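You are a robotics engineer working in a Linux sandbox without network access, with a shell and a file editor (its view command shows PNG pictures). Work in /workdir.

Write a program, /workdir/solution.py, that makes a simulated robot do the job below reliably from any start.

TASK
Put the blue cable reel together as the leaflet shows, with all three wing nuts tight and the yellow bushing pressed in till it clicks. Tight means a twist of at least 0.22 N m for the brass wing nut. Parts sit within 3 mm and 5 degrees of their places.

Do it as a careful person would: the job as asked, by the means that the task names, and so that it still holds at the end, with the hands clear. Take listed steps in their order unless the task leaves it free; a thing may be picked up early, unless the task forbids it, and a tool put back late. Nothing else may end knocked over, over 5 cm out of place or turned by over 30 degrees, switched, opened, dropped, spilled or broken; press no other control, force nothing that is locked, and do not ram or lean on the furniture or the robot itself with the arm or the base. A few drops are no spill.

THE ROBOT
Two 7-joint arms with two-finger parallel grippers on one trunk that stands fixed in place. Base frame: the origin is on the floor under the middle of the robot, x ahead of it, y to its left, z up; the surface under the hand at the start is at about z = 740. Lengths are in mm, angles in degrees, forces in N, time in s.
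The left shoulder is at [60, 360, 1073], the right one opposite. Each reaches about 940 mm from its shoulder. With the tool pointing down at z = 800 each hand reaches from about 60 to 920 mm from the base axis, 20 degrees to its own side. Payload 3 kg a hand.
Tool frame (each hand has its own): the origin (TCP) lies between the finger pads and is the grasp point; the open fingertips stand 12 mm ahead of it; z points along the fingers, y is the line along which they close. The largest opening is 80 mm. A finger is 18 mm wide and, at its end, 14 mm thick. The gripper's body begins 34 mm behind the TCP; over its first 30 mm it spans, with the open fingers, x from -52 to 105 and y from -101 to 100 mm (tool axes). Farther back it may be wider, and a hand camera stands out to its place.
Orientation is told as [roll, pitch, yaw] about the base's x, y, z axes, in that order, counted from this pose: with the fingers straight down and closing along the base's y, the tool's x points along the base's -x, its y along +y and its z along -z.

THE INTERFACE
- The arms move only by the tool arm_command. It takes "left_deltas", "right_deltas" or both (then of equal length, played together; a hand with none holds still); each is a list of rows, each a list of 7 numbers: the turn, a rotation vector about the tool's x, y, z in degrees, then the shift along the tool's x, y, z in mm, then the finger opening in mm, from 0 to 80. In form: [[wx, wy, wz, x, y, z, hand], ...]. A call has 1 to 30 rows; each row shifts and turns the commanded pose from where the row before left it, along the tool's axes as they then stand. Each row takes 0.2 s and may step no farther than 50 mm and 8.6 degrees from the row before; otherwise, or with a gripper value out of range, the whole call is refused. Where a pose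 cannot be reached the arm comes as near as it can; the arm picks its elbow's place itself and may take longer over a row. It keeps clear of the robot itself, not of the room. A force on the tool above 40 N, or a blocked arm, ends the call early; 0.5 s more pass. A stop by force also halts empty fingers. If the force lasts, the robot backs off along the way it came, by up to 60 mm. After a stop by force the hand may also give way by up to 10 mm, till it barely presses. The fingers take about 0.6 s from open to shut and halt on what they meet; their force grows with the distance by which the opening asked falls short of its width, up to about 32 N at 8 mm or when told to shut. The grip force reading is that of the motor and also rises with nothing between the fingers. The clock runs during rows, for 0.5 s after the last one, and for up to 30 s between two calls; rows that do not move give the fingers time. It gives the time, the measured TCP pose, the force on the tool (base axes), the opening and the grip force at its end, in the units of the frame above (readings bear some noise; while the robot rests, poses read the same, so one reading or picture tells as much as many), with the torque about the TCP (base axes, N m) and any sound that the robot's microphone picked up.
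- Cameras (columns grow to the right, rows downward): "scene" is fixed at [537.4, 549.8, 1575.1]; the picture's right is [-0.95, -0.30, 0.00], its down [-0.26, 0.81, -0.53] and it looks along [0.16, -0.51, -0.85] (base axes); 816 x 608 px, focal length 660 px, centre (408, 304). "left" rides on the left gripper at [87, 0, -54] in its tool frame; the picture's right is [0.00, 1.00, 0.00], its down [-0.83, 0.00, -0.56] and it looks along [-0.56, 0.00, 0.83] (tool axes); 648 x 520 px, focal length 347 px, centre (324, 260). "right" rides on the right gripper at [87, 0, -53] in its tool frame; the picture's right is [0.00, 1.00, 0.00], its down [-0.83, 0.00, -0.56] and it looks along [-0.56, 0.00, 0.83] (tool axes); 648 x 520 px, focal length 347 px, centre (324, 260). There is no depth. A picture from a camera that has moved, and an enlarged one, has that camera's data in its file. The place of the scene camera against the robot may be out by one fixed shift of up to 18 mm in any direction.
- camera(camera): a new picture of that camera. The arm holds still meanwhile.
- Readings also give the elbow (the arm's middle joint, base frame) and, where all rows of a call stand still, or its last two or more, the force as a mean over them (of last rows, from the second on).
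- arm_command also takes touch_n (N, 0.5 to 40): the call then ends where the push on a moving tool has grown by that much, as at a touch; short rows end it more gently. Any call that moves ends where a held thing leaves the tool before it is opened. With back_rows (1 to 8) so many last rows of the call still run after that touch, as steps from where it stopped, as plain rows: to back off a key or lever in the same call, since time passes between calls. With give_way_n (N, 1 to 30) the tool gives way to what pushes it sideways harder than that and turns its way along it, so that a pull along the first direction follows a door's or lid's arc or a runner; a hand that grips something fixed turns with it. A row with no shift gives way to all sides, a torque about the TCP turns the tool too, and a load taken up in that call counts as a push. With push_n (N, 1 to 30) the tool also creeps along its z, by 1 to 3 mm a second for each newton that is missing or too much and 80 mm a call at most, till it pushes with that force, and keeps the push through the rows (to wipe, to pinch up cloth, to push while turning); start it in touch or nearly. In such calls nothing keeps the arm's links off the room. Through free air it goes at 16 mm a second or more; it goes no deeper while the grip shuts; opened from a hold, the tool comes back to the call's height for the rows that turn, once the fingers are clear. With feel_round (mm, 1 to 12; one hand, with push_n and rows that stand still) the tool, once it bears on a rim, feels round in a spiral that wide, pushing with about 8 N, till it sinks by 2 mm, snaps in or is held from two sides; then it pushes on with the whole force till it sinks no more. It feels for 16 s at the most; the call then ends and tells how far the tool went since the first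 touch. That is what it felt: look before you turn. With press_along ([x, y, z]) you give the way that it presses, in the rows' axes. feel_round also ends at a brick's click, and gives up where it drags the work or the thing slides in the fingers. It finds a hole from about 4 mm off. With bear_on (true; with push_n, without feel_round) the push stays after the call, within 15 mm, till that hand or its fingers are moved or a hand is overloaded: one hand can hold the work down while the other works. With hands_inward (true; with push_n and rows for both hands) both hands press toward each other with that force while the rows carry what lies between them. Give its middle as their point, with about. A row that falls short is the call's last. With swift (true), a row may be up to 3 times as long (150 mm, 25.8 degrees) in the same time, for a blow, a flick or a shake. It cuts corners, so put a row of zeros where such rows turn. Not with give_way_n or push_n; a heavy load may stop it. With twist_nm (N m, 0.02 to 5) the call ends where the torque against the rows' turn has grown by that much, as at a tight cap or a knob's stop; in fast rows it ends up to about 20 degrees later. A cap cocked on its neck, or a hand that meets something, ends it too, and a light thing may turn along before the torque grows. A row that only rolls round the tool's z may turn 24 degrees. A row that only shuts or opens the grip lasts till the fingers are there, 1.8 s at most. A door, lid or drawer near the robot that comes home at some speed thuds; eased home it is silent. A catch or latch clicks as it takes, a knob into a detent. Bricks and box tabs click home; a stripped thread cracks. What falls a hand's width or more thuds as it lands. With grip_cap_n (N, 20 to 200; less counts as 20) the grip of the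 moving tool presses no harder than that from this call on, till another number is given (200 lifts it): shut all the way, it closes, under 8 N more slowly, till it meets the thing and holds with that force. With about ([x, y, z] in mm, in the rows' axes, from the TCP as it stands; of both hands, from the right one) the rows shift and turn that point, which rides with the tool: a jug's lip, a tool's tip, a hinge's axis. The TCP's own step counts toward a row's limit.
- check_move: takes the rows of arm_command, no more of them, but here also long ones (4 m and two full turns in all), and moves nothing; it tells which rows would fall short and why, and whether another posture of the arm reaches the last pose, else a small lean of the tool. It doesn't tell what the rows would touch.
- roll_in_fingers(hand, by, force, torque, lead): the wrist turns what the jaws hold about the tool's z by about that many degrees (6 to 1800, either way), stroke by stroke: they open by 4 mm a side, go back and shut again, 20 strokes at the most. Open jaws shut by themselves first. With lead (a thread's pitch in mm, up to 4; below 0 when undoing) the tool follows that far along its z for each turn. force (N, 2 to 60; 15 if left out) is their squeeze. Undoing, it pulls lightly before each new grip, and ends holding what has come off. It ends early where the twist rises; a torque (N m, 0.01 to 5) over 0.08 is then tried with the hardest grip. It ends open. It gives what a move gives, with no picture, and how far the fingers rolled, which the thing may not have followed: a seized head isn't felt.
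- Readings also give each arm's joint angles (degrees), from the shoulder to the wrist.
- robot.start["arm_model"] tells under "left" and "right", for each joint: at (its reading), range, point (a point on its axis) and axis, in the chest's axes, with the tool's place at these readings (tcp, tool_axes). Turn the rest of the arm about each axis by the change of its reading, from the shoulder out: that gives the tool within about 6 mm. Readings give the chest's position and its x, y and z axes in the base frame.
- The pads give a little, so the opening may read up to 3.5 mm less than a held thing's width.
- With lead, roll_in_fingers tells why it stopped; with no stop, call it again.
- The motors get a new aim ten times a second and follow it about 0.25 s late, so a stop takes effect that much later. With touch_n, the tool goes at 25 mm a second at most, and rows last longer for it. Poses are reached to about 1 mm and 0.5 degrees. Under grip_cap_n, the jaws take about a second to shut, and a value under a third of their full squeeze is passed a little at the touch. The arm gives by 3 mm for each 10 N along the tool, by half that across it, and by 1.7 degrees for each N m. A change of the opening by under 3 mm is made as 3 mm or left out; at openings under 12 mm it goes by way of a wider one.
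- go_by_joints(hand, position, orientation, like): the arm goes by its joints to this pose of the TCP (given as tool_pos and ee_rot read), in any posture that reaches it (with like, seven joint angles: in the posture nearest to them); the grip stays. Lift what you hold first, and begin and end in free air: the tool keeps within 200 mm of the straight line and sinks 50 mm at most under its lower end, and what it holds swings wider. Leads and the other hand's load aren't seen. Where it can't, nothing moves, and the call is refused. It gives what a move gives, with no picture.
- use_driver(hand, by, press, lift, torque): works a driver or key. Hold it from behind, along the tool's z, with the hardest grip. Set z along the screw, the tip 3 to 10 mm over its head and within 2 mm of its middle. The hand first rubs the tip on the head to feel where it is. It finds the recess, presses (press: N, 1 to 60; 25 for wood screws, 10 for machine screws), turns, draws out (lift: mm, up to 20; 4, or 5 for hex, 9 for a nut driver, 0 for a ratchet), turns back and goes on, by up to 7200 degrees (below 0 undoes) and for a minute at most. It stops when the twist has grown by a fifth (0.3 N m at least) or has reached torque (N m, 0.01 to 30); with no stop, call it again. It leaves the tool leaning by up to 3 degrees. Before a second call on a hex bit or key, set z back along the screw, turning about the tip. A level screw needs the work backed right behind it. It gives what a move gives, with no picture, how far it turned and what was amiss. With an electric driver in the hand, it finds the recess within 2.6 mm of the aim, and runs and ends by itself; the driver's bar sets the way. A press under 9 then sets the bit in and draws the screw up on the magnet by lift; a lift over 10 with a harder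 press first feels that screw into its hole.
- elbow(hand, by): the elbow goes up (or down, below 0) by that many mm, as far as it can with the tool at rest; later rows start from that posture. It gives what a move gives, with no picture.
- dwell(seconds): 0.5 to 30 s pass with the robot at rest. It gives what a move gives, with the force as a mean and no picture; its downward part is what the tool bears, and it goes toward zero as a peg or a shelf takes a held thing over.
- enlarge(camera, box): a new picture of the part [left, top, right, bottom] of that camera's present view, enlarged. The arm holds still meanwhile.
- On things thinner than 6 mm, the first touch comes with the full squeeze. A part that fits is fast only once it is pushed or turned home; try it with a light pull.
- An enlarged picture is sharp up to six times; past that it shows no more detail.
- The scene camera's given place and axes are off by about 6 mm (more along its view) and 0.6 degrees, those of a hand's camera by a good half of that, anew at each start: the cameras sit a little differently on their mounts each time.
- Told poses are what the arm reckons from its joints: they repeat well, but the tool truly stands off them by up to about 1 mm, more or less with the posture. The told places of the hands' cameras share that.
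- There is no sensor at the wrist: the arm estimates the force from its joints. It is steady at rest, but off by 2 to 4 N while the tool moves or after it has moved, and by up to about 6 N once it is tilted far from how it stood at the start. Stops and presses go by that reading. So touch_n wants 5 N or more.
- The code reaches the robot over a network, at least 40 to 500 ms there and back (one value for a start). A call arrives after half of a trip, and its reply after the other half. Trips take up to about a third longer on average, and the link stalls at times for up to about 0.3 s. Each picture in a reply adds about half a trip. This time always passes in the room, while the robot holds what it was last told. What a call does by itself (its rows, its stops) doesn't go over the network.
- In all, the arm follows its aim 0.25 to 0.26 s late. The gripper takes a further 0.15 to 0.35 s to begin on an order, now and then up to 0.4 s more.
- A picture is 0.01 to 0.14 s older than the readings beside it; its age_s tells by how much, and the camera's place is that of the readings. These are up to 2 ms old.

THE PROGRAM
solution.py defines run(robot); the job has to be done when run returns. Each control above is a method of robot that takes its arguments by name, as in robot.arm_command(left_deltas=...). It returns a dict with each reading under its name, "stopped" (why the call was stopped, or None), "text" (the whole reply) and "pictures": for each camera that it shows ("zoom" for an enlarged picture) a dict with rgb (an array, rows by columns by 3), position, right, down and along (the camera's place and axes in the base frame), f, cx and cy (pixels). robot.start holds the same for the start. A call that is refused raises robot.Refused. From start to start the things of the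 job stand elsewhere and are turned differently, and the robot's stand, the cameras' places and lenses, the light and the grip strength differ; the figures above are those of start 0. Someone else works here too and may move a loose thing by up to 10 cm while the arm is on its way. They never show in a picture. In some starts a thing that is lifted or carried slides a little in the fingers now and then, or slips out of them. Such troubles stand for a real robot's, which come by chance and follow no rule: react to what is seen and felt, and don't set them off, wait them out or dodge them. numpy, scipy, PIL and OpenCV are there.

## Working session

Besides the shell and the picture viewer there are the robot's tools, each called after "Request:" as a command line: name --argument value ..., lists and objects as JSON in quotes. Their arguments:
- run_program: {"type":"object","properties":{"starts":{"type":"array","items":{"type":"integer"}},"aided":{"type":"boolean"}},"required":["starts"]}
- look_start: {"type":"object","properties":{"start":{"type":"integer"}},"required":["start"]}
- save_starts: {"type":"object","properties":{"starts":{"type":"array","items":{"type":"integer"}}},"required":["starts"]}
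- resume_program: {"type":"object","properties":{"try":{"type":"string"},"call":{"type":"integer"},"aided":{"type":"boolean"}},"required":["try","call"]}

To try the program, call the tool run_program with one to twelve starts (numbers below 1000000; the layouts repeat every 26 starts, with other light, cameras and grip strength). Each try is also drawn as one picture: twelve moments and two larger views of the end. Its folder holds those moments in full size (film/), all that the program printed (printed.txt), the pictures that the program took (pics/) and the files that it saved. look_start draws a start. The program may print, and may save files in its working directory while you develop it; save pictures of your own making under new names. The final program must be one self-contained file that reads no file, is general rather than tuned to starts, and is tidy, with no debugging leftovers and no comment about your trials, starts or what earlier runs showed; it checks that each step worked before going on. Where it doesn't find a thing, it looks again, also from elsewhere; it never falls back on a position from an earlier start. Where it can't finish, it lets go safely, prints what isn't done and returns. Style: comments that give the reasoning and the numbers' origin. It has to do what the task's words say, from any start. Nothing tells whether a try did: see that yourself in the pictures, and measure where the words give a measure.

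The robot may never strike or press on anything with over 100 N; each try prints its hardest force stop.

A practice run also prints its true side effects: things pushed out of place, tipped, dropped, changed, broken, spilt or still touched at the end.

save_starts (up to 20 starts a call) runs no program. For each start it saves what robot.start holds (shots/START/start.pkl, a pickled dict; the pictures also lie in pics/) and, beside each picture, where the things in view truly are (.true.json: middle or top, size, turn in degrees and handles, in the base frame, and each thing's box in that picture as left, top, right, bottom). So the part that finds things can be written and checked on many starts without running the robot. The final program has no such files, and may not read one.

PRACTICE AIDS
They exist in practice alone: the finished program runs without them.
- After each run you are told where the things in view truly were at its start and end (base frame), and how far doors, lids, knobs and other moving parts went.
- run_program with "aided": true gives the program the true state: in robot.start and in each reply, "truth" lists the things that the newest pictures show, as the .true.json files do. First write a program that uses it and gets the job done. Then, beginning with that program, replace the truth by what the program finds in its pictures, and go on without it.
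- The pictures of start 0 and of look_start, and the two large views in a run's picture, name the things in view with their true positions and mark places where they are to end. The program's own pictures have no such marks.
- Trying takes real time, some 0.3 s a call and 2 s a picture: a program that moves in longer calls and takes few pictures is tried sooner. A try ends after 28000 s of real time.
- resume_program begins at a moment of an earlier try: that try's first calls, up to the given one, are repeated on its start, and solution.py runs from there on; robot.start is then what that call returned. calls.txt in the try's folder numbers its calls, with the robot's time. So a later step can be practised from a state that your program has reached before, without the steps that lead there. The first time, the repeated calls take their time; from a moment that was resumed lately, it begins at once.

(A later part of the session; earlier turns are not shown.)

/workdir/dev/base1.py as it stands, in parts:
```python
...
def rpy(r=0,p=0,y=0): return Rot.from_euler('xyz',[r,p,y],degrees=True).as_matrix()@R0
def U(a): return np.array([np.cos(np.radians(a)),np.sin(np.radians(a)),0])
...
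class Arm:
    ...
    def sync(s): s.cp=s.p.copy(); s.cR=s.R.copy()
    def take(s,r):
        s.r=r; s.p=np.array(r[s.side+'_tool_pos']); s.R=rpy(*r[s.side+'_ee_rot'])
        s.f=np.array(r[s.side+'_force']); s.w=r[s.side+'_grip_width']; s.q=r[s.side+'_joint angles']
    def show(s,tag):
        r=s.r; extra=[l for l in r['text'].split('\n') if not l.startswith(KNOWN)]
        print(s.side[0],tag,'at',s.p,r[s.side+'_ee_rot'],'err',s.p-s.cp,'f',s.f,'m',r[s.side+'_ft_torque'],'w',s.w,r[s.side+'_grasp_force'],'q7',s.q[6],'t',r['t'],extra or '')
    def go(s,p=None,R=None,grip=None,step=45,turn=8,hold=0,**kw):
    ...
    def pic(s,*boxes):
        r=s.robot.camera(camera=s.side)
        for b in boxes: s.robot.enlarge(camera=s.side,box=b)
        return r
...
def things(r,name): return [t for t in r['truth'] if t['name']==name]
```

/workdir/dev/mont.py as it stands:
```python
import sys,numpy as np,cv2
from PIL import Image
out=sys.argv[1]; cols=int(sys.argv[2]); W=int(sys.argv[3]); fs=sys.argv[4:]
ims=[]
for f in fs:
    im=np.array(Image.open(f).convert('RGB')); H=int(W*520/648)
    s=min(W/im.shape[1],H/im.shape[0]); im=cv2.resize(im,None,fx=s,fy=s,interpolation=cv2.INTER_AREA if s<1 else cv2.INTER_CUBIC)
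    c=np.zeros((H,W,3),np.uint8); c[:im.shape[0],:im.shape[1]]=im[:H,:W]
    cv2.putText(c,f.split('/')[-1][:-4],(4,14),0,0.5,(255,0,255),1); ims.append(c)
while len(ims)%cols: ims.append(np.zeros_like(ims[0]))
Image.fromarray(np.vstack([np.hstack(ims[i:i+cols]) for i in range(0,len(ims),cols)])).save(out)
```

View /workdir/pics/m.png

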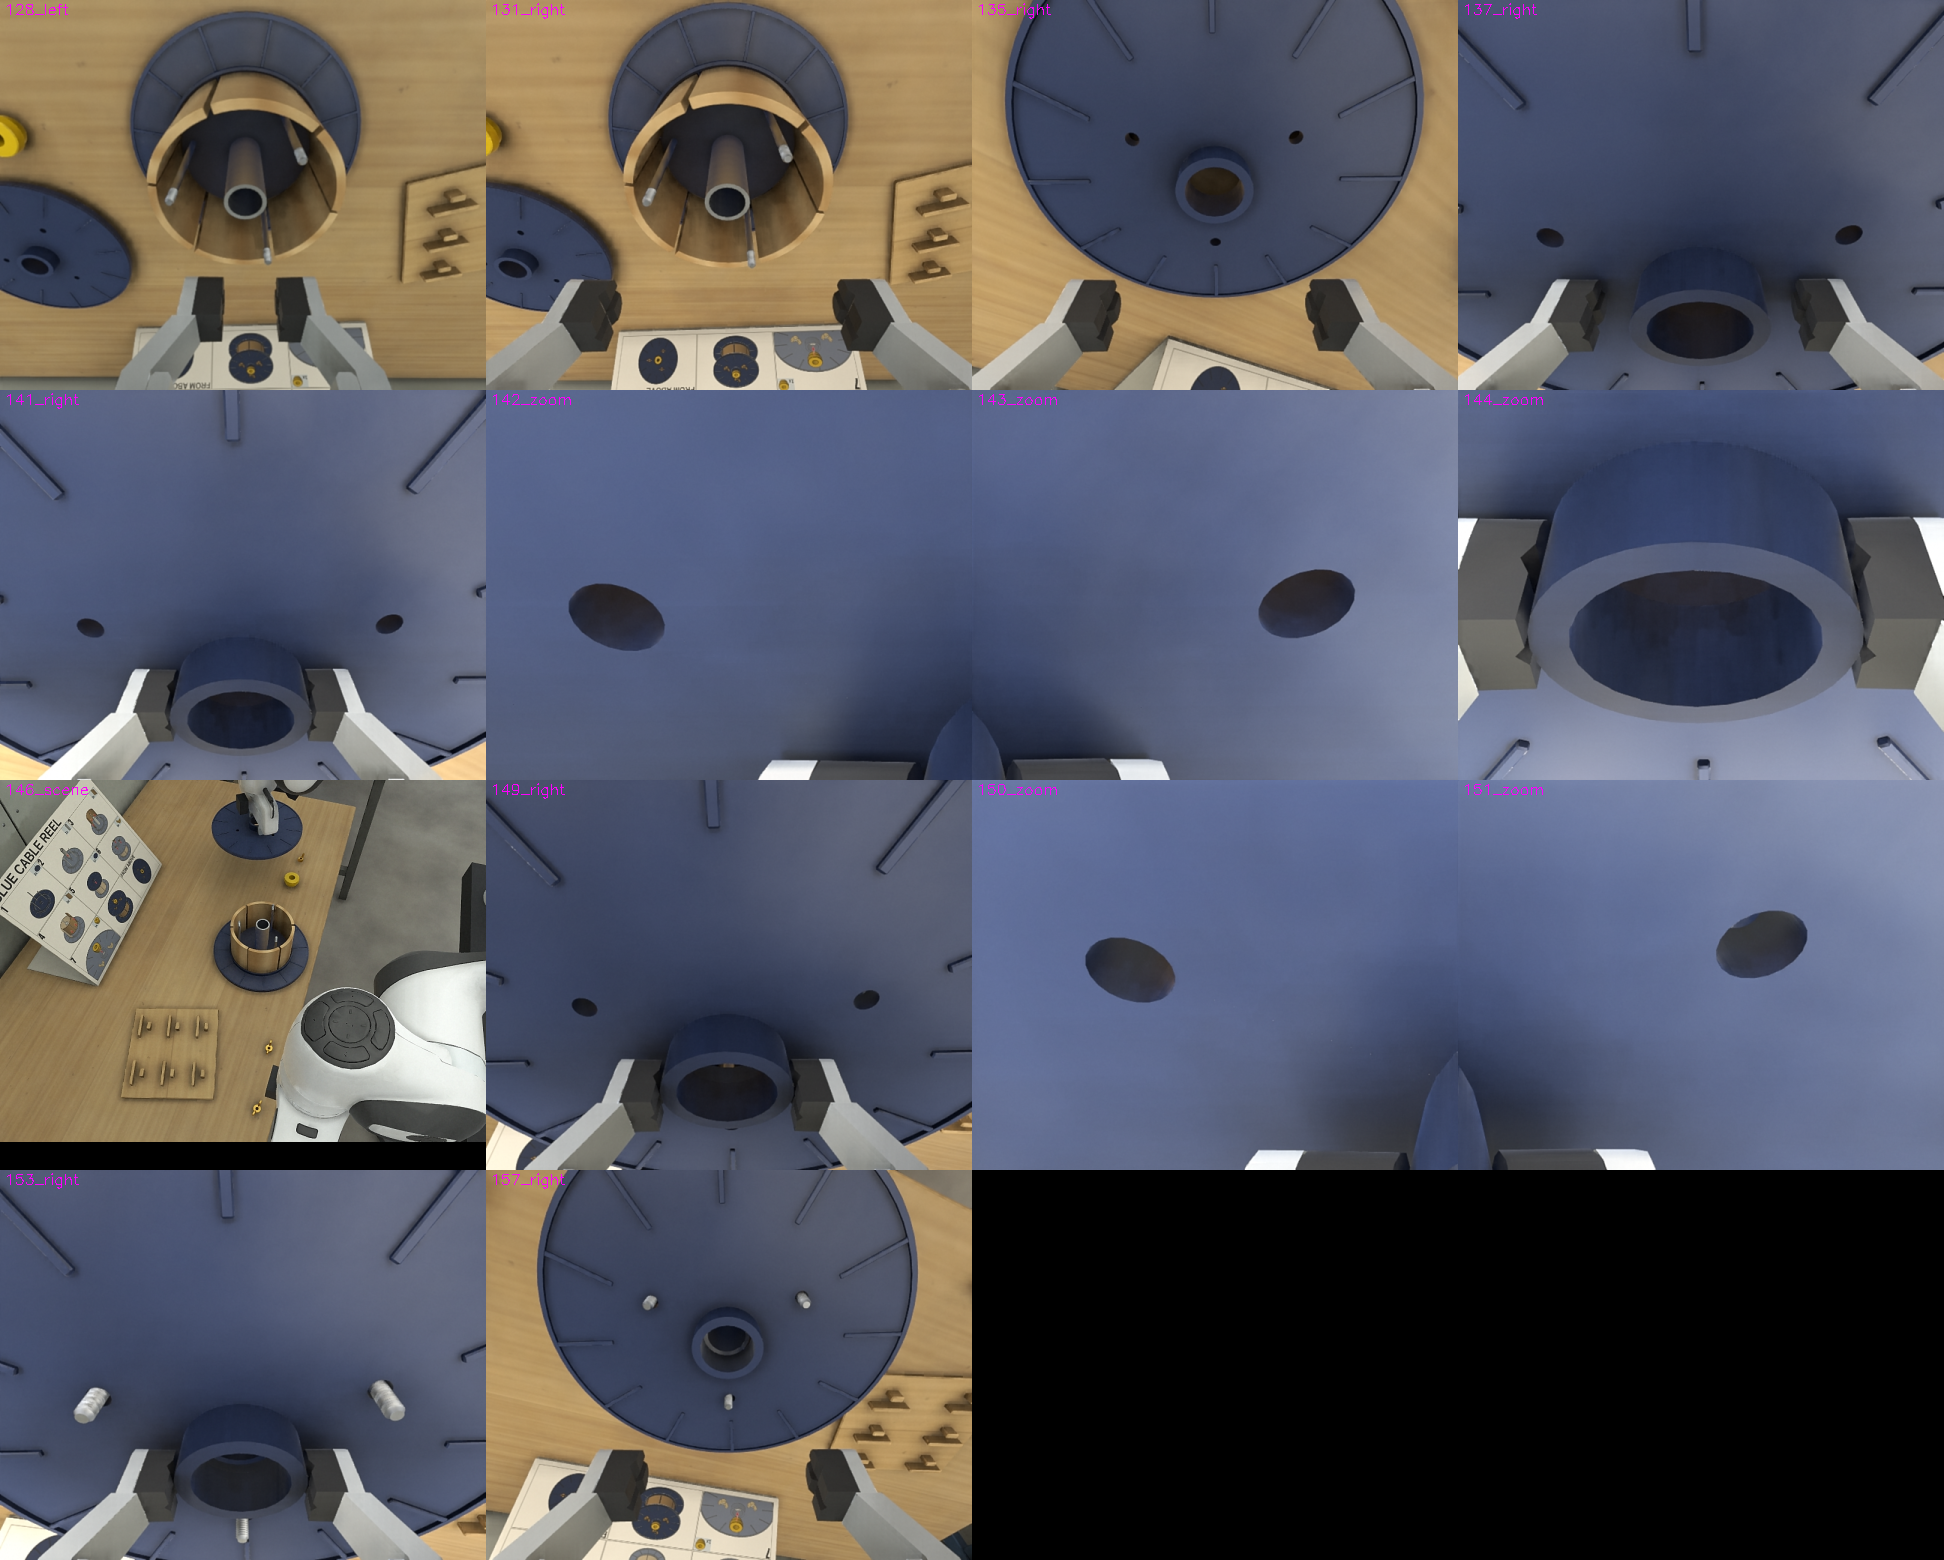

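```bash
cd /workdir; cat dev/base1.py - > solution.py <<'EOF'
def run(robot):
    L=Arm(robot,'left'); A=Arm(robot,'right'); A.grip=60
    c=np.array([669.,-1,0]); a=-100
    n=np.array([648.,-346,0]); ny=72
    A.go(n+[0,0,950],rpy(0,0,ny),grip=30)
    A.go(n+[0,0,800],hold=2); A.pic([254,240,394,360])
    A.go(n+[0,0,775],hold=2); A.pic([254,280,394,420])
    A.go(n+[0,0,754.5],step=10,hold=2); A.go(grip=0); A.pic([254,330,394,470])
    A.go(n+[0,0,900],hold=2); A.pic([254,330,394,470])
    rod=c+54*U(a)
    A.go(rod+[0,0,900],rpy(0,0,120)); A.go(rod+[0,0,882],hold=2); A.pic([254,330,394,470])
    A.go(rod+[0,0,860],step=2,touch_n=5); A.pic([254,330,394,470])
    for k in range(2):
        for i in range(3):
            r=robot.arm_command(right_deltas=[[0,0,10,0,0,0,0]]*6,push_n=4,twist_nm=0.3); A.take(r); A.show('turn')
        A.sync(); A.aimR=A.cR
        A.pic([254,330,394,470]); r=robot.camera(camera='right'); print(things(r,'brass wing nut'),things(r,'lower reel flange'))
        z=A.p[2]
        A.go(grip=26); A.go(A.cp+[0,0,22]); r=robot.arm_command(right_deltas=[[0,0,-20,0,0,0,26]]*9); A.take(r); A.sync(); A.aimR=A.cR
        r=A.pic([254,290,394,430]); print(things(r,'brass wing nut'))
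        A.go(rod+[0,0,z],step=10,hold=1); A.go(grip=0)
EOF
```

```text
(no output)
```

Request:
resume_program --try "runs/007_start0" --call 129 --aided true

```text
start 0: the program ran to its end; ended at 263 s after 47 calls; force stops 0; side effects: none; picture: runs/008_start0/film.png
truly, at the start (base frame, mm): lower reel flange middle [765.0, 8.0, 801.0], turned -101.0 degrees; barrel stave middle [698.0, 344.0, 795.0], turned -73.0 degrees; barrel stave middle [759.0, 362.0, 795.0], turned -73.0 degrees; barrel stave middle [819.0, 381.0, 795.0], turned -73.0 degrees; barrel stave middle [729.0, 244.0, 795.0], turned -73.0 degrees; barrel stave middle [789.0, 263.0, 795.0], turned -73.0 degrees; barrel stave middle [849.0, 281.0, 795.0], turned -73.0 degrees; axle tube middle [620.0, 215.0, 785.0], turned -95.0 degrees; upper reel flange middle [829.0, -282.0, 755.0], turned -84.0 degrees; axle bushing middle [652.0, -250.0, 751.0], turned -75.0 degrees; brass wing nut middle [578.0, 243.0, 749.0], turned -91.0 degrees; brass wing nut middle [566.0, 371.0, 749.0], turned -105.0 degrees; brass wing nut middle [648.0, -346.0, 749.0], turned -108.0 degrees; stave comb middle [775.0, 313.0, 752.0], turned -73.0 degrees
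truly, at the end (base frame, mm): lower reel flange middle [669.0, -1.0, 801.0], turned -100.0 degrees; barrel stave middle [692.0, -64.0, 795.0], turned -160.0 degrees; barrel stave middle [711.0, 52.0, 795.0], turned -39.0 degrees; barrel stave middle [603.0, 11.0, 795.0], turned 80.0 degrees; barrel stave middle [735.0, -12.0, 795.0], turned -99.0 degrees; barrel stave middle [646.0, 62.0, 795.0], turned 20.0 degrees; barrel stave middle [627.0, -53.0, 795.0], turned 140.0 degrees; axle tube middle [669.0, -2.0, 802.0], turned -75.0 degrees; upper reel flange middle [669.0, -1.0, 851.0], turned -98.0 degrees; brass wing nut middle [578.0, 243.0, 749.0], turned -91.0 degrees; brass wing nut middle [566.0, 371.0, 749.0], turned -105.0 degrees; stave comb middle [775.0, 313.0, 752.0], turned -73.0 degrees
566.0, 371.0, 749.0], 'size': [34.0, 15.0, 19.0], 'yaw': -105.0, 'tilt': 0, 'foot_top_z': [740.0, 759.0]}, {'name': 'brass wing nut', 'centre': [586.0, -277.0, 749.0], 'size': [34.0, 15.0, 19.0], 'yaw': -103.0, 'tilt': 0, 'foot_top_z': [740.0, 759.0]}]
r go at [659.8 -54.2 875.1] [-0.1, 0.0, 119.7] err [ 0.2 -0.  -0.3] f [0.7 0.3 1.3] m [-0.14, 0.14, 0.19] w 25.9 0.1 q7 -82.3 t 245.2 
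r go at [659.7 -54.2 875.4] [-0.1, 0.0, 119.7] err [ 0.  -0.   0.1] f [ 0.2 -0.2  0.9] m [-0.02, 0.16, 0.12] w 0.0 25.2 q7 -82.3 t 246.6 
r turn at [659.6 -54.1 875.4] [0.1, -0.3, 59.7] err [-0.1  0.1  0.1] f [0.6 0.7 3. ] m [0.04, -0.12, 0.07] w 0.0 25.1 q7 -27.6 t 248.6 
r turn at [659.4 -54.5 875.5] [0.1, -0.1, -0.5] err [-0.3 -0.3  0.2] f [1.9 0.5 2.3] m [-0.11, 0.04, 0.15] w 0.0 24.7 q7 27.7 t 250.5 
r turn at [659.3 -54.4 875.4] [0.1, 0.0, -60.3] err [-0.4 -0.2  0.1] f [-1.2 -0.6  3.2] m [-0.01, 0.04, 0.17] w 0.0 24.9 q7 82.4 t 252.4 
[{'name': 'brass wing nut', 'centre': [578.0, 243.0, 749.0], 'size': [34.0, 15.0, 19.0], 'yaw': -91.0, 'tilt': 0, 'foot_top_z': [740.0, 759.0]}, {'name': 'brass wing nut', 'centre': [566.0, 371.0, 749.0], 'size': [34.0, 15.0, 19.0], 'yaw': -105.0, 'tilt': 0, 'foot_top_z': [740.0, 759.0]}, {'name': 'brass wing nut', 'centre': [586.0, -277.0, 749.0], 'size': [34.0, 15.0, 19.0], 'yaw': -103.0, 'tilt': 0, 'foot_top_z': [740.0, 759.0]}] [{'name': 'lower reel flange', 'centre': [669.0, -1.0, 801.0], 'size': [240.0, 240.0, 122.0], 'yaw': -100.0, 'tilt': 0, 'foot_top_z': [740.0, 862.0]}]
r go at [659.2 -54.4 875.3] [0.1, -0.1, -60.3] err [-0.1  0.  -0.1] f [0.8 0.1 0.4] m [0.06, 0.08, 0.15] w 25.9 0.1 q7 82.4 t 255.3 
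r go at [659.  -54.4 895.9] [0.1, -0.1, -60.3] err [-0.3  0.  -1.5] f [ 0.9  0.9 -0.6] m [-0.08, 0.07, 0.11] w 25.9 0.1 q7 82.7 t 256.2 
[{'name': 'brass wing nut', 'centre': [578.0, 243.0, 749.0], 'size': [34.0, 15.0, 19.0], 'yaw': -91.0, 'tilt': 0, 'foot_top_z': [740.0, 759.0]}, {'name': 'brass wing nut', 'centre': [566.0, 371.0, 749.0], 'size': [34.0, 15.0, 19.0], 'yaw': -105.0, 'tilt': 0, 'foot_top_z': [740.0, 759.0]}, {'name': 'brass wing nut', 'centre': [586.0, -277.0, 749.0], 'size': [34.0, 15.0, 19.0], 'yaw': -103.0, 'tilt': 0, 'foot_top_z': [740.0, 759.0]}]
r go at [659.4 -53.8 875.6] [-0.2, -0.1, 119.9] err [-0.2  0.4  0.2] f [1.4 0.7 1. ] m [-0.12, 0.18, 0.26] w 25.9 0.1 q7 -82.8 t 261.2 
r go at [659.4 -53.8 875.7] [-0.2, -0.1, 119.9] err [-0.1  0.2  0.2] f [1.5 0.8 1. ] m [-0.13, 0.19, 0.23] w 0.0 25.2 q7 -82.8 t 262.6
```

```bash
cd /workdir; R=$(ls -d runs/* | tail -1); echo $R; cut -c1-400 $R/printed.txt;  P=$R/pics; python3 dev/mont.py pics/m.png 4 486 $(ls $P/*zoom.png | tail -10)
```

```text
runs/008_start0
r go at [ 648.1 -346.9  950.1] [-0.2, 0.1, 72.2] err [ 0.1 -0.9  0.1] f [ 0.3  1.5 -0.8] m [-0.21, -0.06, -0.03] w 29.7 0.0 q7 -67.8 t 212.1 
r go at [ 649.  -345.   799.9] [-0.1, 0.0, 72.1] err [ 1.   1.  -0.1] f [-0.4  0.   1.5] m [0.08, -0.12, 0.21] w 29.7 0.2 q7 -64.2 t 214.1 
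r go at [ 648.  -346.4  775.6] [-0.1, 0.0, 72.1] err [ 0.  -0.4  0.6] f [0.2 1.1 1.4] m [-0.14, 0.08, 0.13] w 29.7 0.2 q7 -63.8 t 216.1 
r go at [ 648.2 -346.3  754.9] [-0.1, 0.0, 72.1] err [ 0.2 -0.3  0.4] f [-0.6  0.3  2.4] m [-0.05, -0.16, 0.12] w 29.7 0.0 q7 -63.3 t 218.6 
r go at [ 648.2 -346.3  755. ] [-0.1, 0.0, 72.1] err [ 0.1 -0.2  0.4] f [-0.6  0.3  2.3] m [-0.05, -0.15, 0.13] w 0.0 25.4 q7 -63.3 t 220.0 
r go at [ 648.  -345.9  900. ] [-0.2, 0.0, 72.1] err [0.  0.1 0. ] f [1.  0.9 0.7] m [-0.13, 0.1, -0.02] w 0.0 24.9 q7 -66.5 t 222.6 
r go at [660.5 -54.3 899.9] [0.3, 0.1, 120.0] err [ 0.9 -0.1 -0.1] f [0.7 0.  0.5] m [-0.06, -0.08, 0.02] w 0.0 25.0 q7 -82.6 t 225.5 
r go at [660.  -54.  882.2] [0.2, 0.0, 119.9] err [0.4 0.2 0.2] f [0.5 2.1 1.1] m [-0.22, 0.12, 0.06] w 0.0 24.8 q7 -82.1 t 226.8 
r go at [659.7 -54.1 875.5] [0.2, 0.0, 119.9] err [ 0.1  0.1 15.5] f [0.2 0.5 2.3] m [-0.04, 0.11, 0.06] w 0.0 25.4 q7 -81.9 t 229.5 ["stopped in row 6 (right hand): the force on the tool changed by as much as was asked; the commanded pose now lies on the row's line, as far along as the tool got"]
r turn at [659.9 -54.4 875.5] [0.0, -0.3, 59.5] err [ 0.2 -0.3  0. ] f [ 1.1 -0.5  1. ] m [-0.06, 0.04, 0.17] w 0.0 25.0 q7 -27.0 t 232.5 
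r turn at [659.8 -54.1 875.5] [0.1, -0.1, -0.6] err [0.1 0.  0. ] f [-0.1 -0.5  3.8] m [0.01, 0.06, 0.15] w 0.0 25.0 q7 28.2 t 234.5 
r turn at [659.8 -54.2 875.4] [0.2, 0.1, -60.5] err [ 0.1 -0.1 -0.1] f [ 0.6 -0.1  5.7] m [-0.1, 0.17, 0.2] w 0.0 25.5 q7 82.9 t 236.4 
[{'name': 'brass wing nut', 'centre': [578.0, 243.0, 749.0], 'size': [34.0, 15.0, 19.0], 'yaw': -91.0, 'tilt': 0, 'foot_top_z': [740.0, 759.0]}, {'name': 'brass wing nut', 'centre': [566.0, 371.0, 749.0], 'size': [34.0, 15.0, 19.0], 'yaw': -105.0, 'tilt': 0, 'foot_top_z': [740.0, 759.0]}, {'name': 'brass wing nut', 'centre': [586.0, -277.0, 749.0], 'size': [34.0, 15.0, 19.0], 'yaw': -103.0, 'tilt'
r go at [659.7 -54.3 875.3] [0.1, 0.0, -60.6] err [-0.1 -0.1 -0.1] f [0.9 1.2 0.6] m [-0.14, 0.13, 0.19] w 25.9 0.1 q7 83.0 t 239.3 
r go at [659.9 -54.2 895.5] [0.1, 0.0, -60.1] err [ 0.1  0.  -1.9] f [ 0.5  0.8 -0.1] m [0.01, 0.09, 0.06] w 25.9 0.2 q7 82.8 t 240.2 
[{'name': 'brass wing nut', 'centre': [578.0, 243.0, 749.0], 'size': [34.0, 15.0, 19.0], 'yaw': -91.0, 'tilt': 0, 'foot_top_z': [740.0, 759.0]}, {'name': 'brass wing nut', 'centre': [566.0, 371.0, 749.0], 'size': [34.0, 15.0, 19.0], 'yaw': -105.0, 'tilt': 0, 'foot_top_z': [740.0, 759.0]}, {'name': 'brass wing nut', 'centre': [586.0, -277.0, 749.0], 'size': [34.0, 15.0, 19.0], 'yaw': -103.0, 'tilt'
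r go at [659.8 -54.2 875.1] [-0.1, 0.0, 119.7] err [ 0.2 -0.  -0.3] f [0.7 0.3 1.3] m [-0.14, 0.14, 0.19] w 25.9 0.1 q7 -82.3 t 245.2 
r go at [659.7 -54.2 875.4] [-0.1, 0.0, 119.7] err [ 0.  -0.   0.1] f [ 0.2 -0.2  0.9] m [-0.02, 0.16, 0.12] w 0.0 25.2 q7 -82.3 t 246.6 
r turn at [659.6 -54.1 875.4] [0.1, -0.3, 59.7] err [-0.1  0.1  0.1] f [0.6 0.7 3. ] m [0.04, -0.12, 0.07] w 0.0 25.1 q7 -27.6 t 248.6 
r turn at [659.4 -54.5 875.5] [0.1, -0.1, -0.5] err [-0.3 -0.3  0.2] f [1.9 0.5 2.3] m [-0.11, 0.04, 0.15] w 0.0 24.7 q7 27.7 t 250.5 
r turn at [659.3 -54.4 875.4] [0.1, 0.0, -60.3] err [-0.4 -0.2  0.1] f [-1.2 -0.6  3.2] m [-0.01, 0.04, 0.17] w 0.0 24.9 q7 82.4 t 252.4 
[{'name': 'brass wing nut', 'centre': [578.0, 243.0, 749.0], 'size': [34.0, 15.0, 19.0], 'yaw': -91.0, 'tilt': 0, 'foot_top_z': [740.0, 759.0]}, {'name': 'brass wing nut', 'centre': [566.0, 371.0, 749.0], 'size': [34.0, 15.0, 19.0], 'yaw': -105.0, 'tilt': 0, 'foot_top_z': [740.0, 759.0]}, {'name': 'brass wing nut', 'centre': [586.0, -277.0, 749.0], 'size': [34.0, 15.0, 19.0], 'yaw': -103.0, 'tilt'
r go at [659.2 -54.4 875.3] [0.1, -0.1, -60.3] err [-0.1  0.  -0.1] f [0.8 0.1 0.4] m [0.06, 0.08, 0.15] w 25.9 0.1 q7 82.4 t 255.3 
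r go at [659.  -54.4 895.9] [0.1, -0.1, -60.3] err [-0.3  0.  -1.5] f [ 0.9  0.9 -0.6] m [-0.08, 0.07, 0.11] w 25.9 0.1 q7 82.7 t 256.2 
[{'name': 'brass wing nut', 'centre': [578.0, 243.0, 749.0], 'size': [34.0, 15.0, 19.0], 'yaw': -91.0, 'tilt': 0, 'foot_top_z': [740.0, 759.0]}, {'name': 'brass wing nut', 'centre': [566.0, 371.0, 749.0], 'size': [34.0, 15.0, 19.0], 'yaw': -105.0, 'tilt': 0, 'foot_top_z': [740.0, 759.0]}, {'name': 'brass wing nut', 'centre': [586.0, -277.0, 749.0], 'size': [34.0, 15.0, 19.0], 'yaw': -103.0, 'tilt'
r go at [659.4 -53.8 875.6] [-0.2, -0.1, 119.9] err [-0.2  0.4  0.2] f [1.4 0.7 1. ] m [-0.12, 0.18, 0.26] w 25.9 0.1 q7 -82.8 t 261.2 
r go at [659.4 -53.8 875.7] [-0.2, -0.1, 119.9] err [-0.1  0.2  0.2] f [1.5 0.8 1. ] m [-0.13, 0.19, 0.23] w 0.0 25.2 q7 -82.8 t 262.6 
```

View /workdir/pics/m.png

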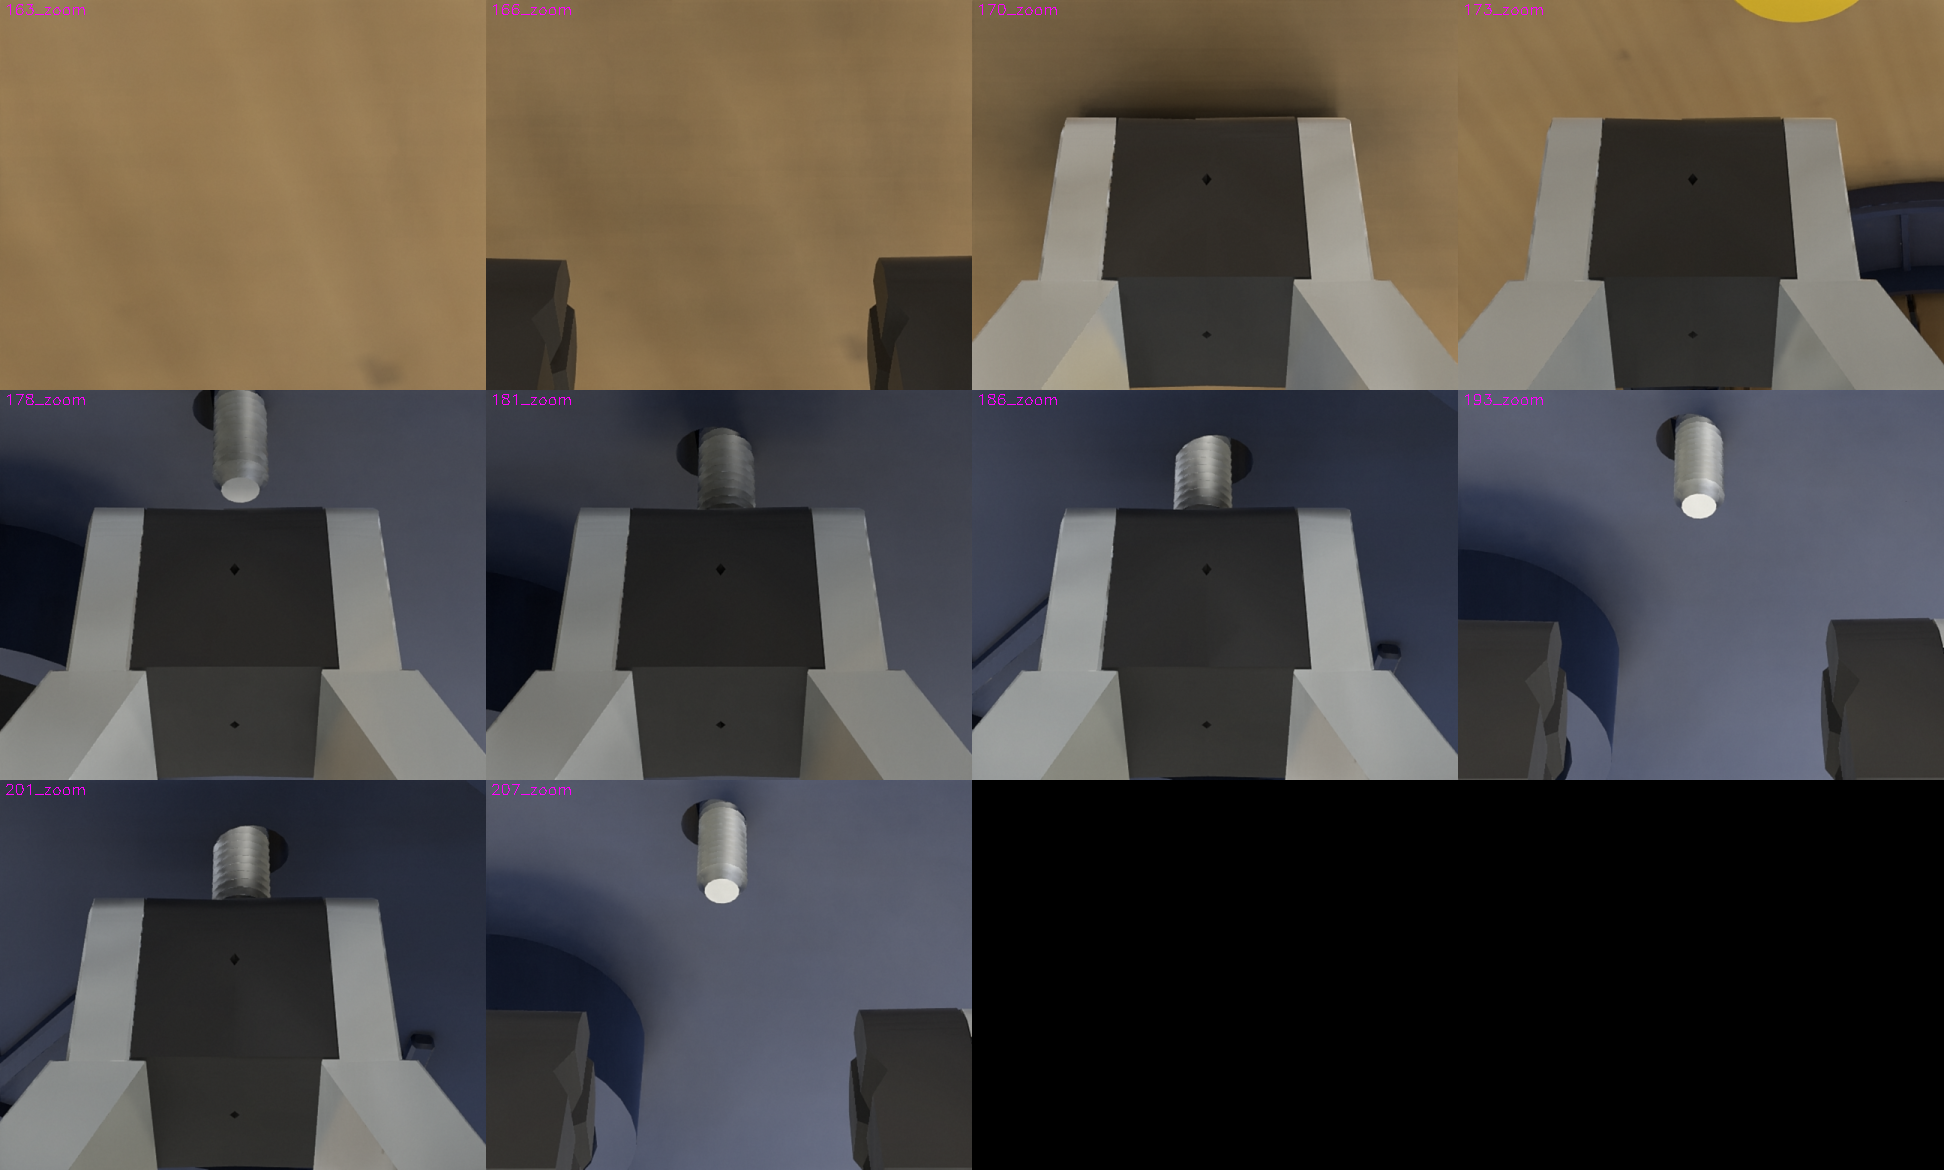

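```bash
cd /workdir; python3 - <<'EOF'
s=open('solution.py').read()
s=s.replace("""    A.go(n+[0,0,800],hold=2); A.pic([254,240,394,360])
""","""    A.go(n+[0,0,850],hold=2); r=A.pic(); t=min(things(r,'brass wing nut'),key=lambda t:t['centre'][1]); print(t); n=np.array(t['centre']); n[2]=0; ny=t['yaw']+180
    for dy in (-90,-45,0):
        A.go(n+[0,0,800],rpy(0,0,ny+dy),hold=2); robot.enlarge(camera='right',box=[254,210,394,330])
""")
s=s.replace("n+[0,0,754.5]","n+[0,0,755.5]")
s=s.replace("print(things(r,'brass wing nut'),things(r,'lower reel flange'))","print(things(r,'brass wing nut')[-1],things(r,'lower reel flange'))").replace("print(things(r,'brass wing nut'))","print(things(r,'brass wing nut')[-1])")
open('solution.py','w').write(s)
EOF
```

```text
(no output)
```

Request:
resume_program --try "runs/007_start0" --call 129 --aided true

```text
start 0: the program ran to its end; ended at 272 s after 52 calls; force stops 0; side effects: rl low is still touched; picture: runs/009_start0/film.png
truly, at the start (base frame, mm): lower reel flange middle [765.0, 8.0, 801.0], turned -101.0 degrees; barrel stave middle [698.0, 344.0, 795.0], turned -73.0 degrees; barrel stave middle [759.0, 362.0, 795.0], turned -73.0 degrees; barrel stave middle [819.0, 381.0, 795.0], turned -73.0 degrees; barrel stave middle [729.0, 244.0, 795.0], turned -73.0 degrees; barrel stave middle [789.0, 263.0, 795.0], turned -73.0 degrees; barrel stave middle [849.0, 281.0, 795.0], turned -73.0 degrees; axle tube middle [620.0, 215.0, 785.0], turned -95.0 degrees; upper reel flange middle [829.0, -282.0, 755.0], turned -84.0 degrees; axle bushing middle [652.0, -250.0, 751.0], turned -75.0 degrees; brass wing nut middle [578.0, 243.0, 749.0], turned -91.0 degrees; brass wing nut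 middle [566.0, 371.0, 749.0], turned -105.0 degrees; brass wing nut middle [648.0, -346.0, 749.0], turned -108.0 degrees; stave comb middle [775.0, 313.0, 752.0], turned -73.0 degrees
truly, at the end (base frame, mm): lower reel flange middle [669.0, -1.0, 801.0], turned -100.0 degrees; barrel stave middle [711.0, 51.0, 795.0], turned -39.0 degrees; barrel stave middle [646.0, 62.0, 795.0], turned 20.0 degrees; axle tube middle [669.0, -2.0, 802.0], turned -75.0 degrees; upper reel flange middle [669.0, -1.0, 851.0], turned -98.0 degrees; brass wing nut middle [578.0, 243.0, 749.0], turned -91.0 degrees; brass wing nut middle [566.0, 371.0, 749.0], turned -105.0 degrees; stave comb middle [775.0, 313.0, 752.0], turned -73.0 degrees
9.7 -55.  875.4] [0.4, 0.1, -60.3] err [ 0.3 -0.5  0. ] f [ 0.5 -0.1  5.3] m [-0.06, 0.09, 0.03] w 0.0 25.3 q7 83.4 t 246.1 
{'name': 'brass wing nut', 'centre': [586.0, -278.0, 749.0], 'size': [34.0, 15.0, 19.0], 'yaw': -103.0, 'tilt': 0, 'foot_top_z': [740.0, 759.0]} [{'name': 'lower reel flange', 'centre': [669.0, -1.0, 801.0], 'size': [240.0, 240.0, 122.0], 'yaw': -100.0, 'tilt': 0, 'foot_top_z': [740.0, 862.0]}]
r go at [659.6 -55.  875.2] [-0.1, 0.2, -60.7] err [-0.1  0.  -0.2] f [1.2 0.6 0. ] m [-0.09, 0.16, 0.05] w 25.9 0.1 q7 83.7 t 248.9 
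r go at [659.3 -54.2 895.6] [-0.1, 0.2, -60.2] err [-0.4  0.8 -1.8] f [0.9 0.7 0.1] m [-0.1, 0.06, 0.05] w 25.9 0.1 q7 83.6 t 249.9 
{'name': 'brass wing nut', 'centre': [586.0, -278.0, 749.0], 'size': [34.0, 15.0, 19.0], 'yaw': -103.0, 'tilt': 0, 'foot_top_z': [740.0, 759.0]}
r go at [659.8 -54.  875.2] [-0.2, 0.2, 120.0] err [ 0.2  0.2 -0.2] f [0.5 1.  2.6] m [0.01, 0.03, 0.15] w 25.9 0.1 q7 -81.6 t 254.7 
r go at [659.7 -54.1 875.5] [-0.2, 0.2, 120.0] err [0.  0.  0.2] f [-0.3  0.3  0.9] m [0.04, -0.04, 0.08] w 0.0 25.4 q7 -81.6 t 256.1 
r turn at [659.7 -54.4 875.5] [-0.2, 0.0, 59.7] err [ 0.  -0.3  0.2] f [1.4 0.9 2.8] m [-0.1, -0.01, 0.04] w 0.0 25.6 q7 -26.6 t 258.1 
r turn at [659.4 -54.4 875.5] [0.1, -0.3, -0.1] err [-0.3 -0.3  0.2] f [0.9 0.3 3.2] m [-0.21, 0.14, 0.16] w 0.0 25.0 q7 28.0 t 260.0 
r turn at [659.9 -54.2 875.4] [-0.1, 0.1, -60.5] err [ 0.2 -0.1  0.1] f [-2.1 -0.6  3.3] m [-0.07, -0.2, 0.02] w 0.0 24.6 q7 83.1 t 261.9 
{'name': 'brass wing nut', 'centre': [586.0, -278.0, 749.0], 'size': [34.0, 15.0, 19.0], 'yaw': -103.0, 'tilt': 0, 'foot_top_z': [740.0, 759.0]} [{'name': 'lower reel flange', 'centre': [669.0, -1.0, 801.0], 'size': [240.0, 240.0, 122.0], 'yaw': -99.0, 'tilt': 0, 'foot_top_z': [740.0, 862.0]}]
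r go at [659.7 -54.  874. ] [0.0, 0.1, -59.9] err [-0.2  0.2 -1.4] f [ 0.5 -0.2  0.4] m [0.03, -0.08, 0.01] w 25.9 0.1 q7 82.5 t 264.4 
r go at [659.8 -54.  895.5] [0.0, 0.1, -59.9] err [-0.1  0.2 -1.9] f [ 0.8  0.9 -0.9] m [-0.06, -0.02, -0.06] w 25.9 0.0 q7 82.7 t 265.3 
{'name': 'brass wing nut', 'centre': [586.0, -278.0, 749.0], 'size': [34.0, 15.0, 19.0], 'yaw': -103.0, 'tilt': 0, 'foot_top_z': [740.0, 759.0]}
r go at [659.5 -55.  875.2] [-0.3, 0.0, 120.2] err [-0.1 -0.8 -0.2] f [-0.3  1.6  0. ] m [-0.13, -0.25, 0.06] w 25.9 0.0 q7 -82.5 t 270.1 
r go at [659.5 -55.  875.5] [-0.3, 0.0, 120.2] err [-0.1 -0.5  0.2] f [0.4 0.9 1.6] m [-0.01, -0.19, 0.0] w 0.0 24.9 q7 -82.5 t 271.6
```

```bash
cd /workdir; R=$(ls -d runs/* | tail -1); echo $R; cut -c1-200 $R/printed.txt | sed 's/err \[[^]]*\]//';  P=$R/pics; python3 dev/mont.py pics/m.png 4 486 $(ls $P/*zoom.png | tail -12)
```

```text
runs/009_start0
r go at [ 648.8 -344.8  949.6] [-0.1, -0.2, 72.4]  f [ 0.1  0.4 -0.4] m [-0.05, -0.14, 0.02] w 29.7 0.1 q7 -68.1 t 212.8 
r go at [ 648.7 -346.8  850.3] [-0.2, 0.3, 71.9]  f [-0.4  0.5 -0.2] m [-0.07, -0.02, 0.17] w 29.7 0.0 q7 -65.0 t 215.3 
{'name': 'brass wing nut', 'centre': [648.0, -346.0, 749.0], 'size': [34.0, 15.0, 19.0], 'yaw': -108.0, 'tilt': 0, 'foot_top_z': [740.0, 759.0]}
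r go at [ 647.1 -346.4  799.7] [0.1, 0.0, -18.0]  f [0.2 0.3 1.6] m [0.09, -0.03, 0.11] w 29.7 0.0 q7 14.5 t 219.2 
r go at [ 648.1 -346.3  800.1] [-0.2, 0.1, 27.0]  f [ 1.1  0.9 -0.1] m [-0.28, 0.16, 0.15] w 29.7 0.0 q7 -23.8 t 221.9 
r go at [ 648.5 -346.6  800.4] [0.3, 0.0, 72.0]  f [0.2 0.7 0.5] m [-0.1, -0.04, 0.09] w 29.7 0.0 q7 -63.0 t 224.6 
r go at [ 648.  -346.   775.4] [0.1, -0.1, 72.0]  f [ 0.3  1.  -0.2] m [-0.08, 0.04, 0.1] w 29.7 0.0 q7 -62.2 t 226.3 
r go at [ 647.6 -346.2  756. ] [0.1, -0.1, 72.0]  f [-0.1  1.1  0.1] m [-0.09, -0.1, 0.2] w 29.7 0.1 q7 -61.8 t 228.6 
r go at [ 647.5 -346.2  756. ] [0.1, -0.1, 72.0]  f [-0.1  1.1  0.1] m [-0.09, -0.12, 0.19] w 0.0 25.5 q7 -61.8 t 229.9 
r go at [ 647.3 -345.6  899.9] [0.1, -0.1, 72.0]  f [0.  1.9 0. ] m [-0.26, 0.01, 0.15] w 0.0 25.1 q7 -65.6 t 232.6 
r go at [659.3 -54.1 900. ] [0.0, 0.4, 120.3]  f [0.4 0.3 0.6] m [-0.11, -0.07, -0.11] w 0.0 25.1 q7 -81.7 t 235.7 
r go at [659.6 -54.5 881.4] [0.0, 0.3, 120.2]  f [-0.1  0.1  0.1] m [-0.01, -0.13, 0.2] w 0.0 25.0 q7 -81.1 t 237.0 
r go at [659.4 -54.5 875.4] [0.0, 0.3, 120.1]  f [0.7 0.2 1.3] m [0.08, 0.02, 0.14] w 0.0 24.7 q7 -81.0 t 239.5 ["stopped in row 5 (right hand): the force on the tool changed by as
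r turn at [659.3 -54.6 875.4] [-0.1, 0.0, 59.6]  f [-0.3  1.7  3.9] m [-0.1, -0.13, 0.14] w 0.0 25.2 q7 -25.9 t 242.2 
r turn at [659.7 -55.  875.4] [0.2, -0.3, -0.6]  f [ 0.7 -1.8  5.1] m [-0.24, 0.02, 0.08] w 0.0 25.2 q7 28.9 t 244.2 
r turn at [659.7 -55.  875.4] [0.4, 0.1, -60.3]  f [ 0.5 -0.1  5.3] m [-0.06, 0.09, 0.03] w 0.0 25.3 q7 83.4 t 246.1 
{'name': 'brass wing nut', 'centre': [586.0, -278.0, 749.0], 'size': [34.0, 15.0, 19.0], 'yaw': -103.0, 'tilt': 0, 'foot_top_z': [740.0, 759.0]} [{'name': 'lower reel flange', 'centre': [669.0, -1.0, 
r go at [659.6 -55.  875.2] [-0.1, 0.2, -60.7]  f [1.2 0.6 0. ] m [-0.09, 0.16, 0.05] w 25.9 0.1 q7 83.7 t 248.9 
r go at [659.3 -54.2 895.6] [-0.1, 0.2, -60.2]  f [0.9 0.7 0.1] m [-0.1, 0.06, 0.05] w 25.9 0.1 q7 83.6 t 249.9 
{'name': 'brass wing nut', 'centre': [586.0, -278.0, 749.0], 'size': [34.0, 15.0, 19.0], 'yaw': -103.0, 'tilt': 0, 'foot_top_z': [740.0, 759.0]}
r go at [659.8 -54.  875.2] [-0.2, 0.2, 120.0]  f [0.5 1.  2.6] m [0.01, 0.03, 0.15] w 25.9 0.1 q7 -81.6 t 254.7 
r go at [659.7 -54.1 875.5] [-0.2, 0.2, 120.0]  f [-0.3  0.3  0.9] m [0.04, -0.04, 0.08] w 0.0 25.4 q7 -81.6 t 256.1 
r turn at [659.7 -54.4 875.5] [-0.2, 0.0, 59.7]  f [1.4 0.9 2.8] m [-0.1, -0.01, 0.04] w 0.0 25.6 q7 -26.6 t 258.1 
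r turn at [659.4 -54.4 875.5] [0.1, -0.3, -0.1]  f [0.9 0.3 3.2] m [-0.21, 0.14, 0.16] w 0.0 25.0 q7 28.0 t 260.0 
r turn at [659.9 -54.2 875.4] [-0.1, 0.1, -60.5]  f [-2.1 -0.6  3.3] m [-0.07, -0.2, 0.02] w 0.0 24.6 q7 83.1 t 261.9 
{'name': 'brass wing nut', 'centre': [586.0, -278.0, 749.0], 'size': [34.0, 15.0, 19.0], 'yaw': -103.0, 'tilt': 0, 'foot_top_z': [740.0, 759.0]} [{'name': 'lower reel flange', 'centre': [669.0, -1.0, 
r go at [659.7 -54.  874. ] [0.0, 0.1, -59.9]  f [ 0.5 -0.2  0.4] m [0.03, -0.08, 0.01] w 25.9 0.1 q7 82.5 t 264.4 
r go at [659.8 -54.  895.5] [0.0, 0.1, -59.9]  f [ 0.8  0.9 -0.9] m [-0.06, -0.02, -0.06] w 25.9 0.0 q7 82.7 t 265.3 
{'name': 'brass wing nut', 'centre': [586.0, -278.0, 749.0], 'size': [34.0, 15.0, 19.0], 'yaw': -103.0, 'tilt': 0, 'foot_top_z': [740.0, 759.0]}
r go at [659.5 -55.  875.2] [-0.3, 0.0, 120.2]  f [-0.3  1.6  0. ] m [-0.13, -0.25, 0.06] w 25.9 0.0 q7 -82.5 t 270.1 
r go at [659.5 -55.  875.5] [-0.3, 0.0, 120.2]  f [0.4 0.9 1.6] m [-0.01, -0.19, 0.0] w 0.0 24.9 q7 -82.5 t 271.6 
```

View /workdir/pics/m.png

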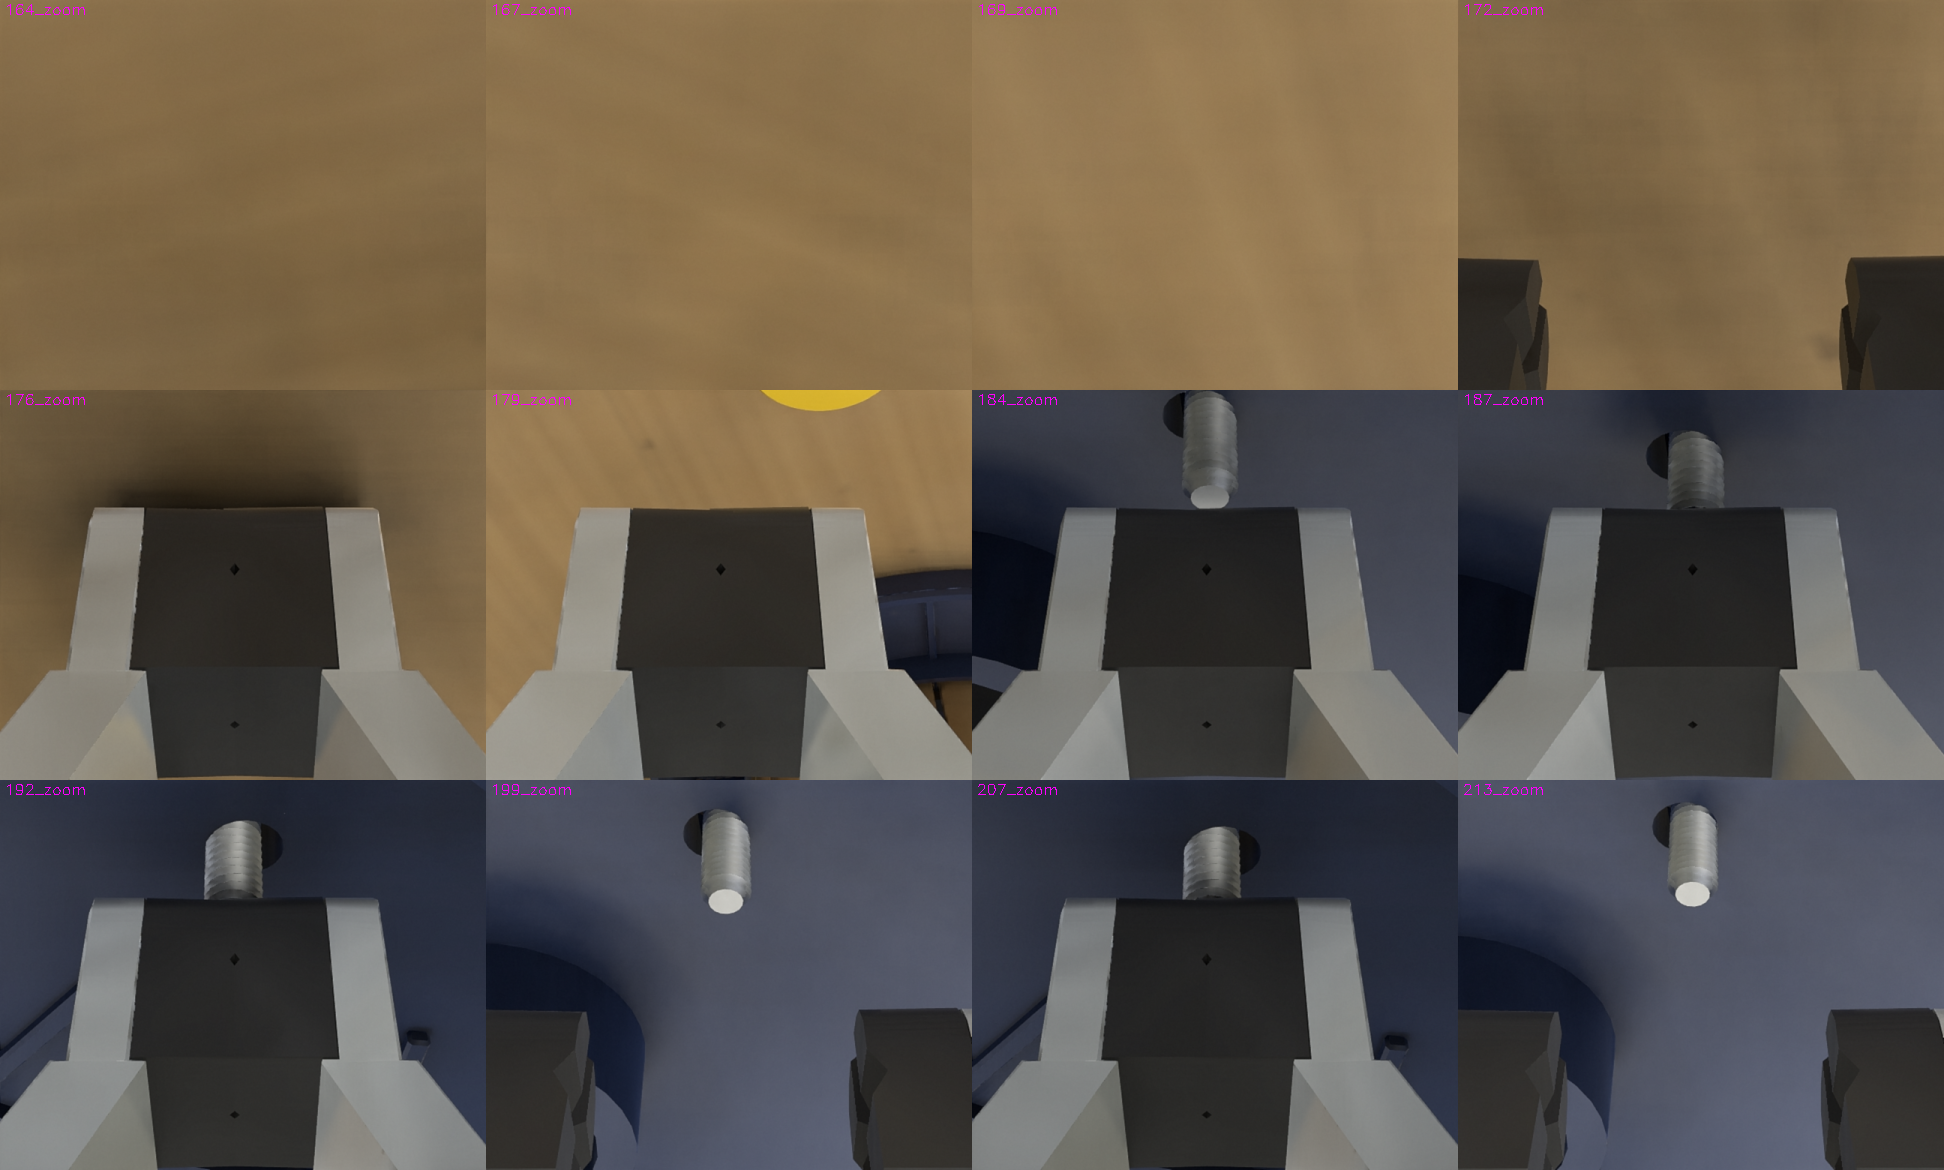

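```bash
cd /workdir; python3 - <<'EOF'
s=open('solution.py').read()
a=s.index("    A.go(n+[0,0,850],hold=2)"); b=s.index("    for dy in")
s=s[:a]+"""    while True:
        A.go(n+[0,0,790],rpy(0,0,ny),hold=2); r=A.pic()
        near=[t for t in things(r,'brass wing nut') if np.hypot(*(t['centre']-n)[:2])<2]
        if near: break
        A.go(n+[0,0,950]); r=A.pic(); t=min(things(r,'brass wing nut'),key=lambda t:t['centre'][1]); print(t); n=np.array(t['centre']); n[2]=0; ny=t['yaw']+180
"""+s[b:]
s=s.replace("things(r,'brass wing nut')[-1]","[t for t in things(r,'brass wing nut') if t['centre'][1]<100]")
open('solution.py','w').write(s)
EOF
```

```text
(no output)
```

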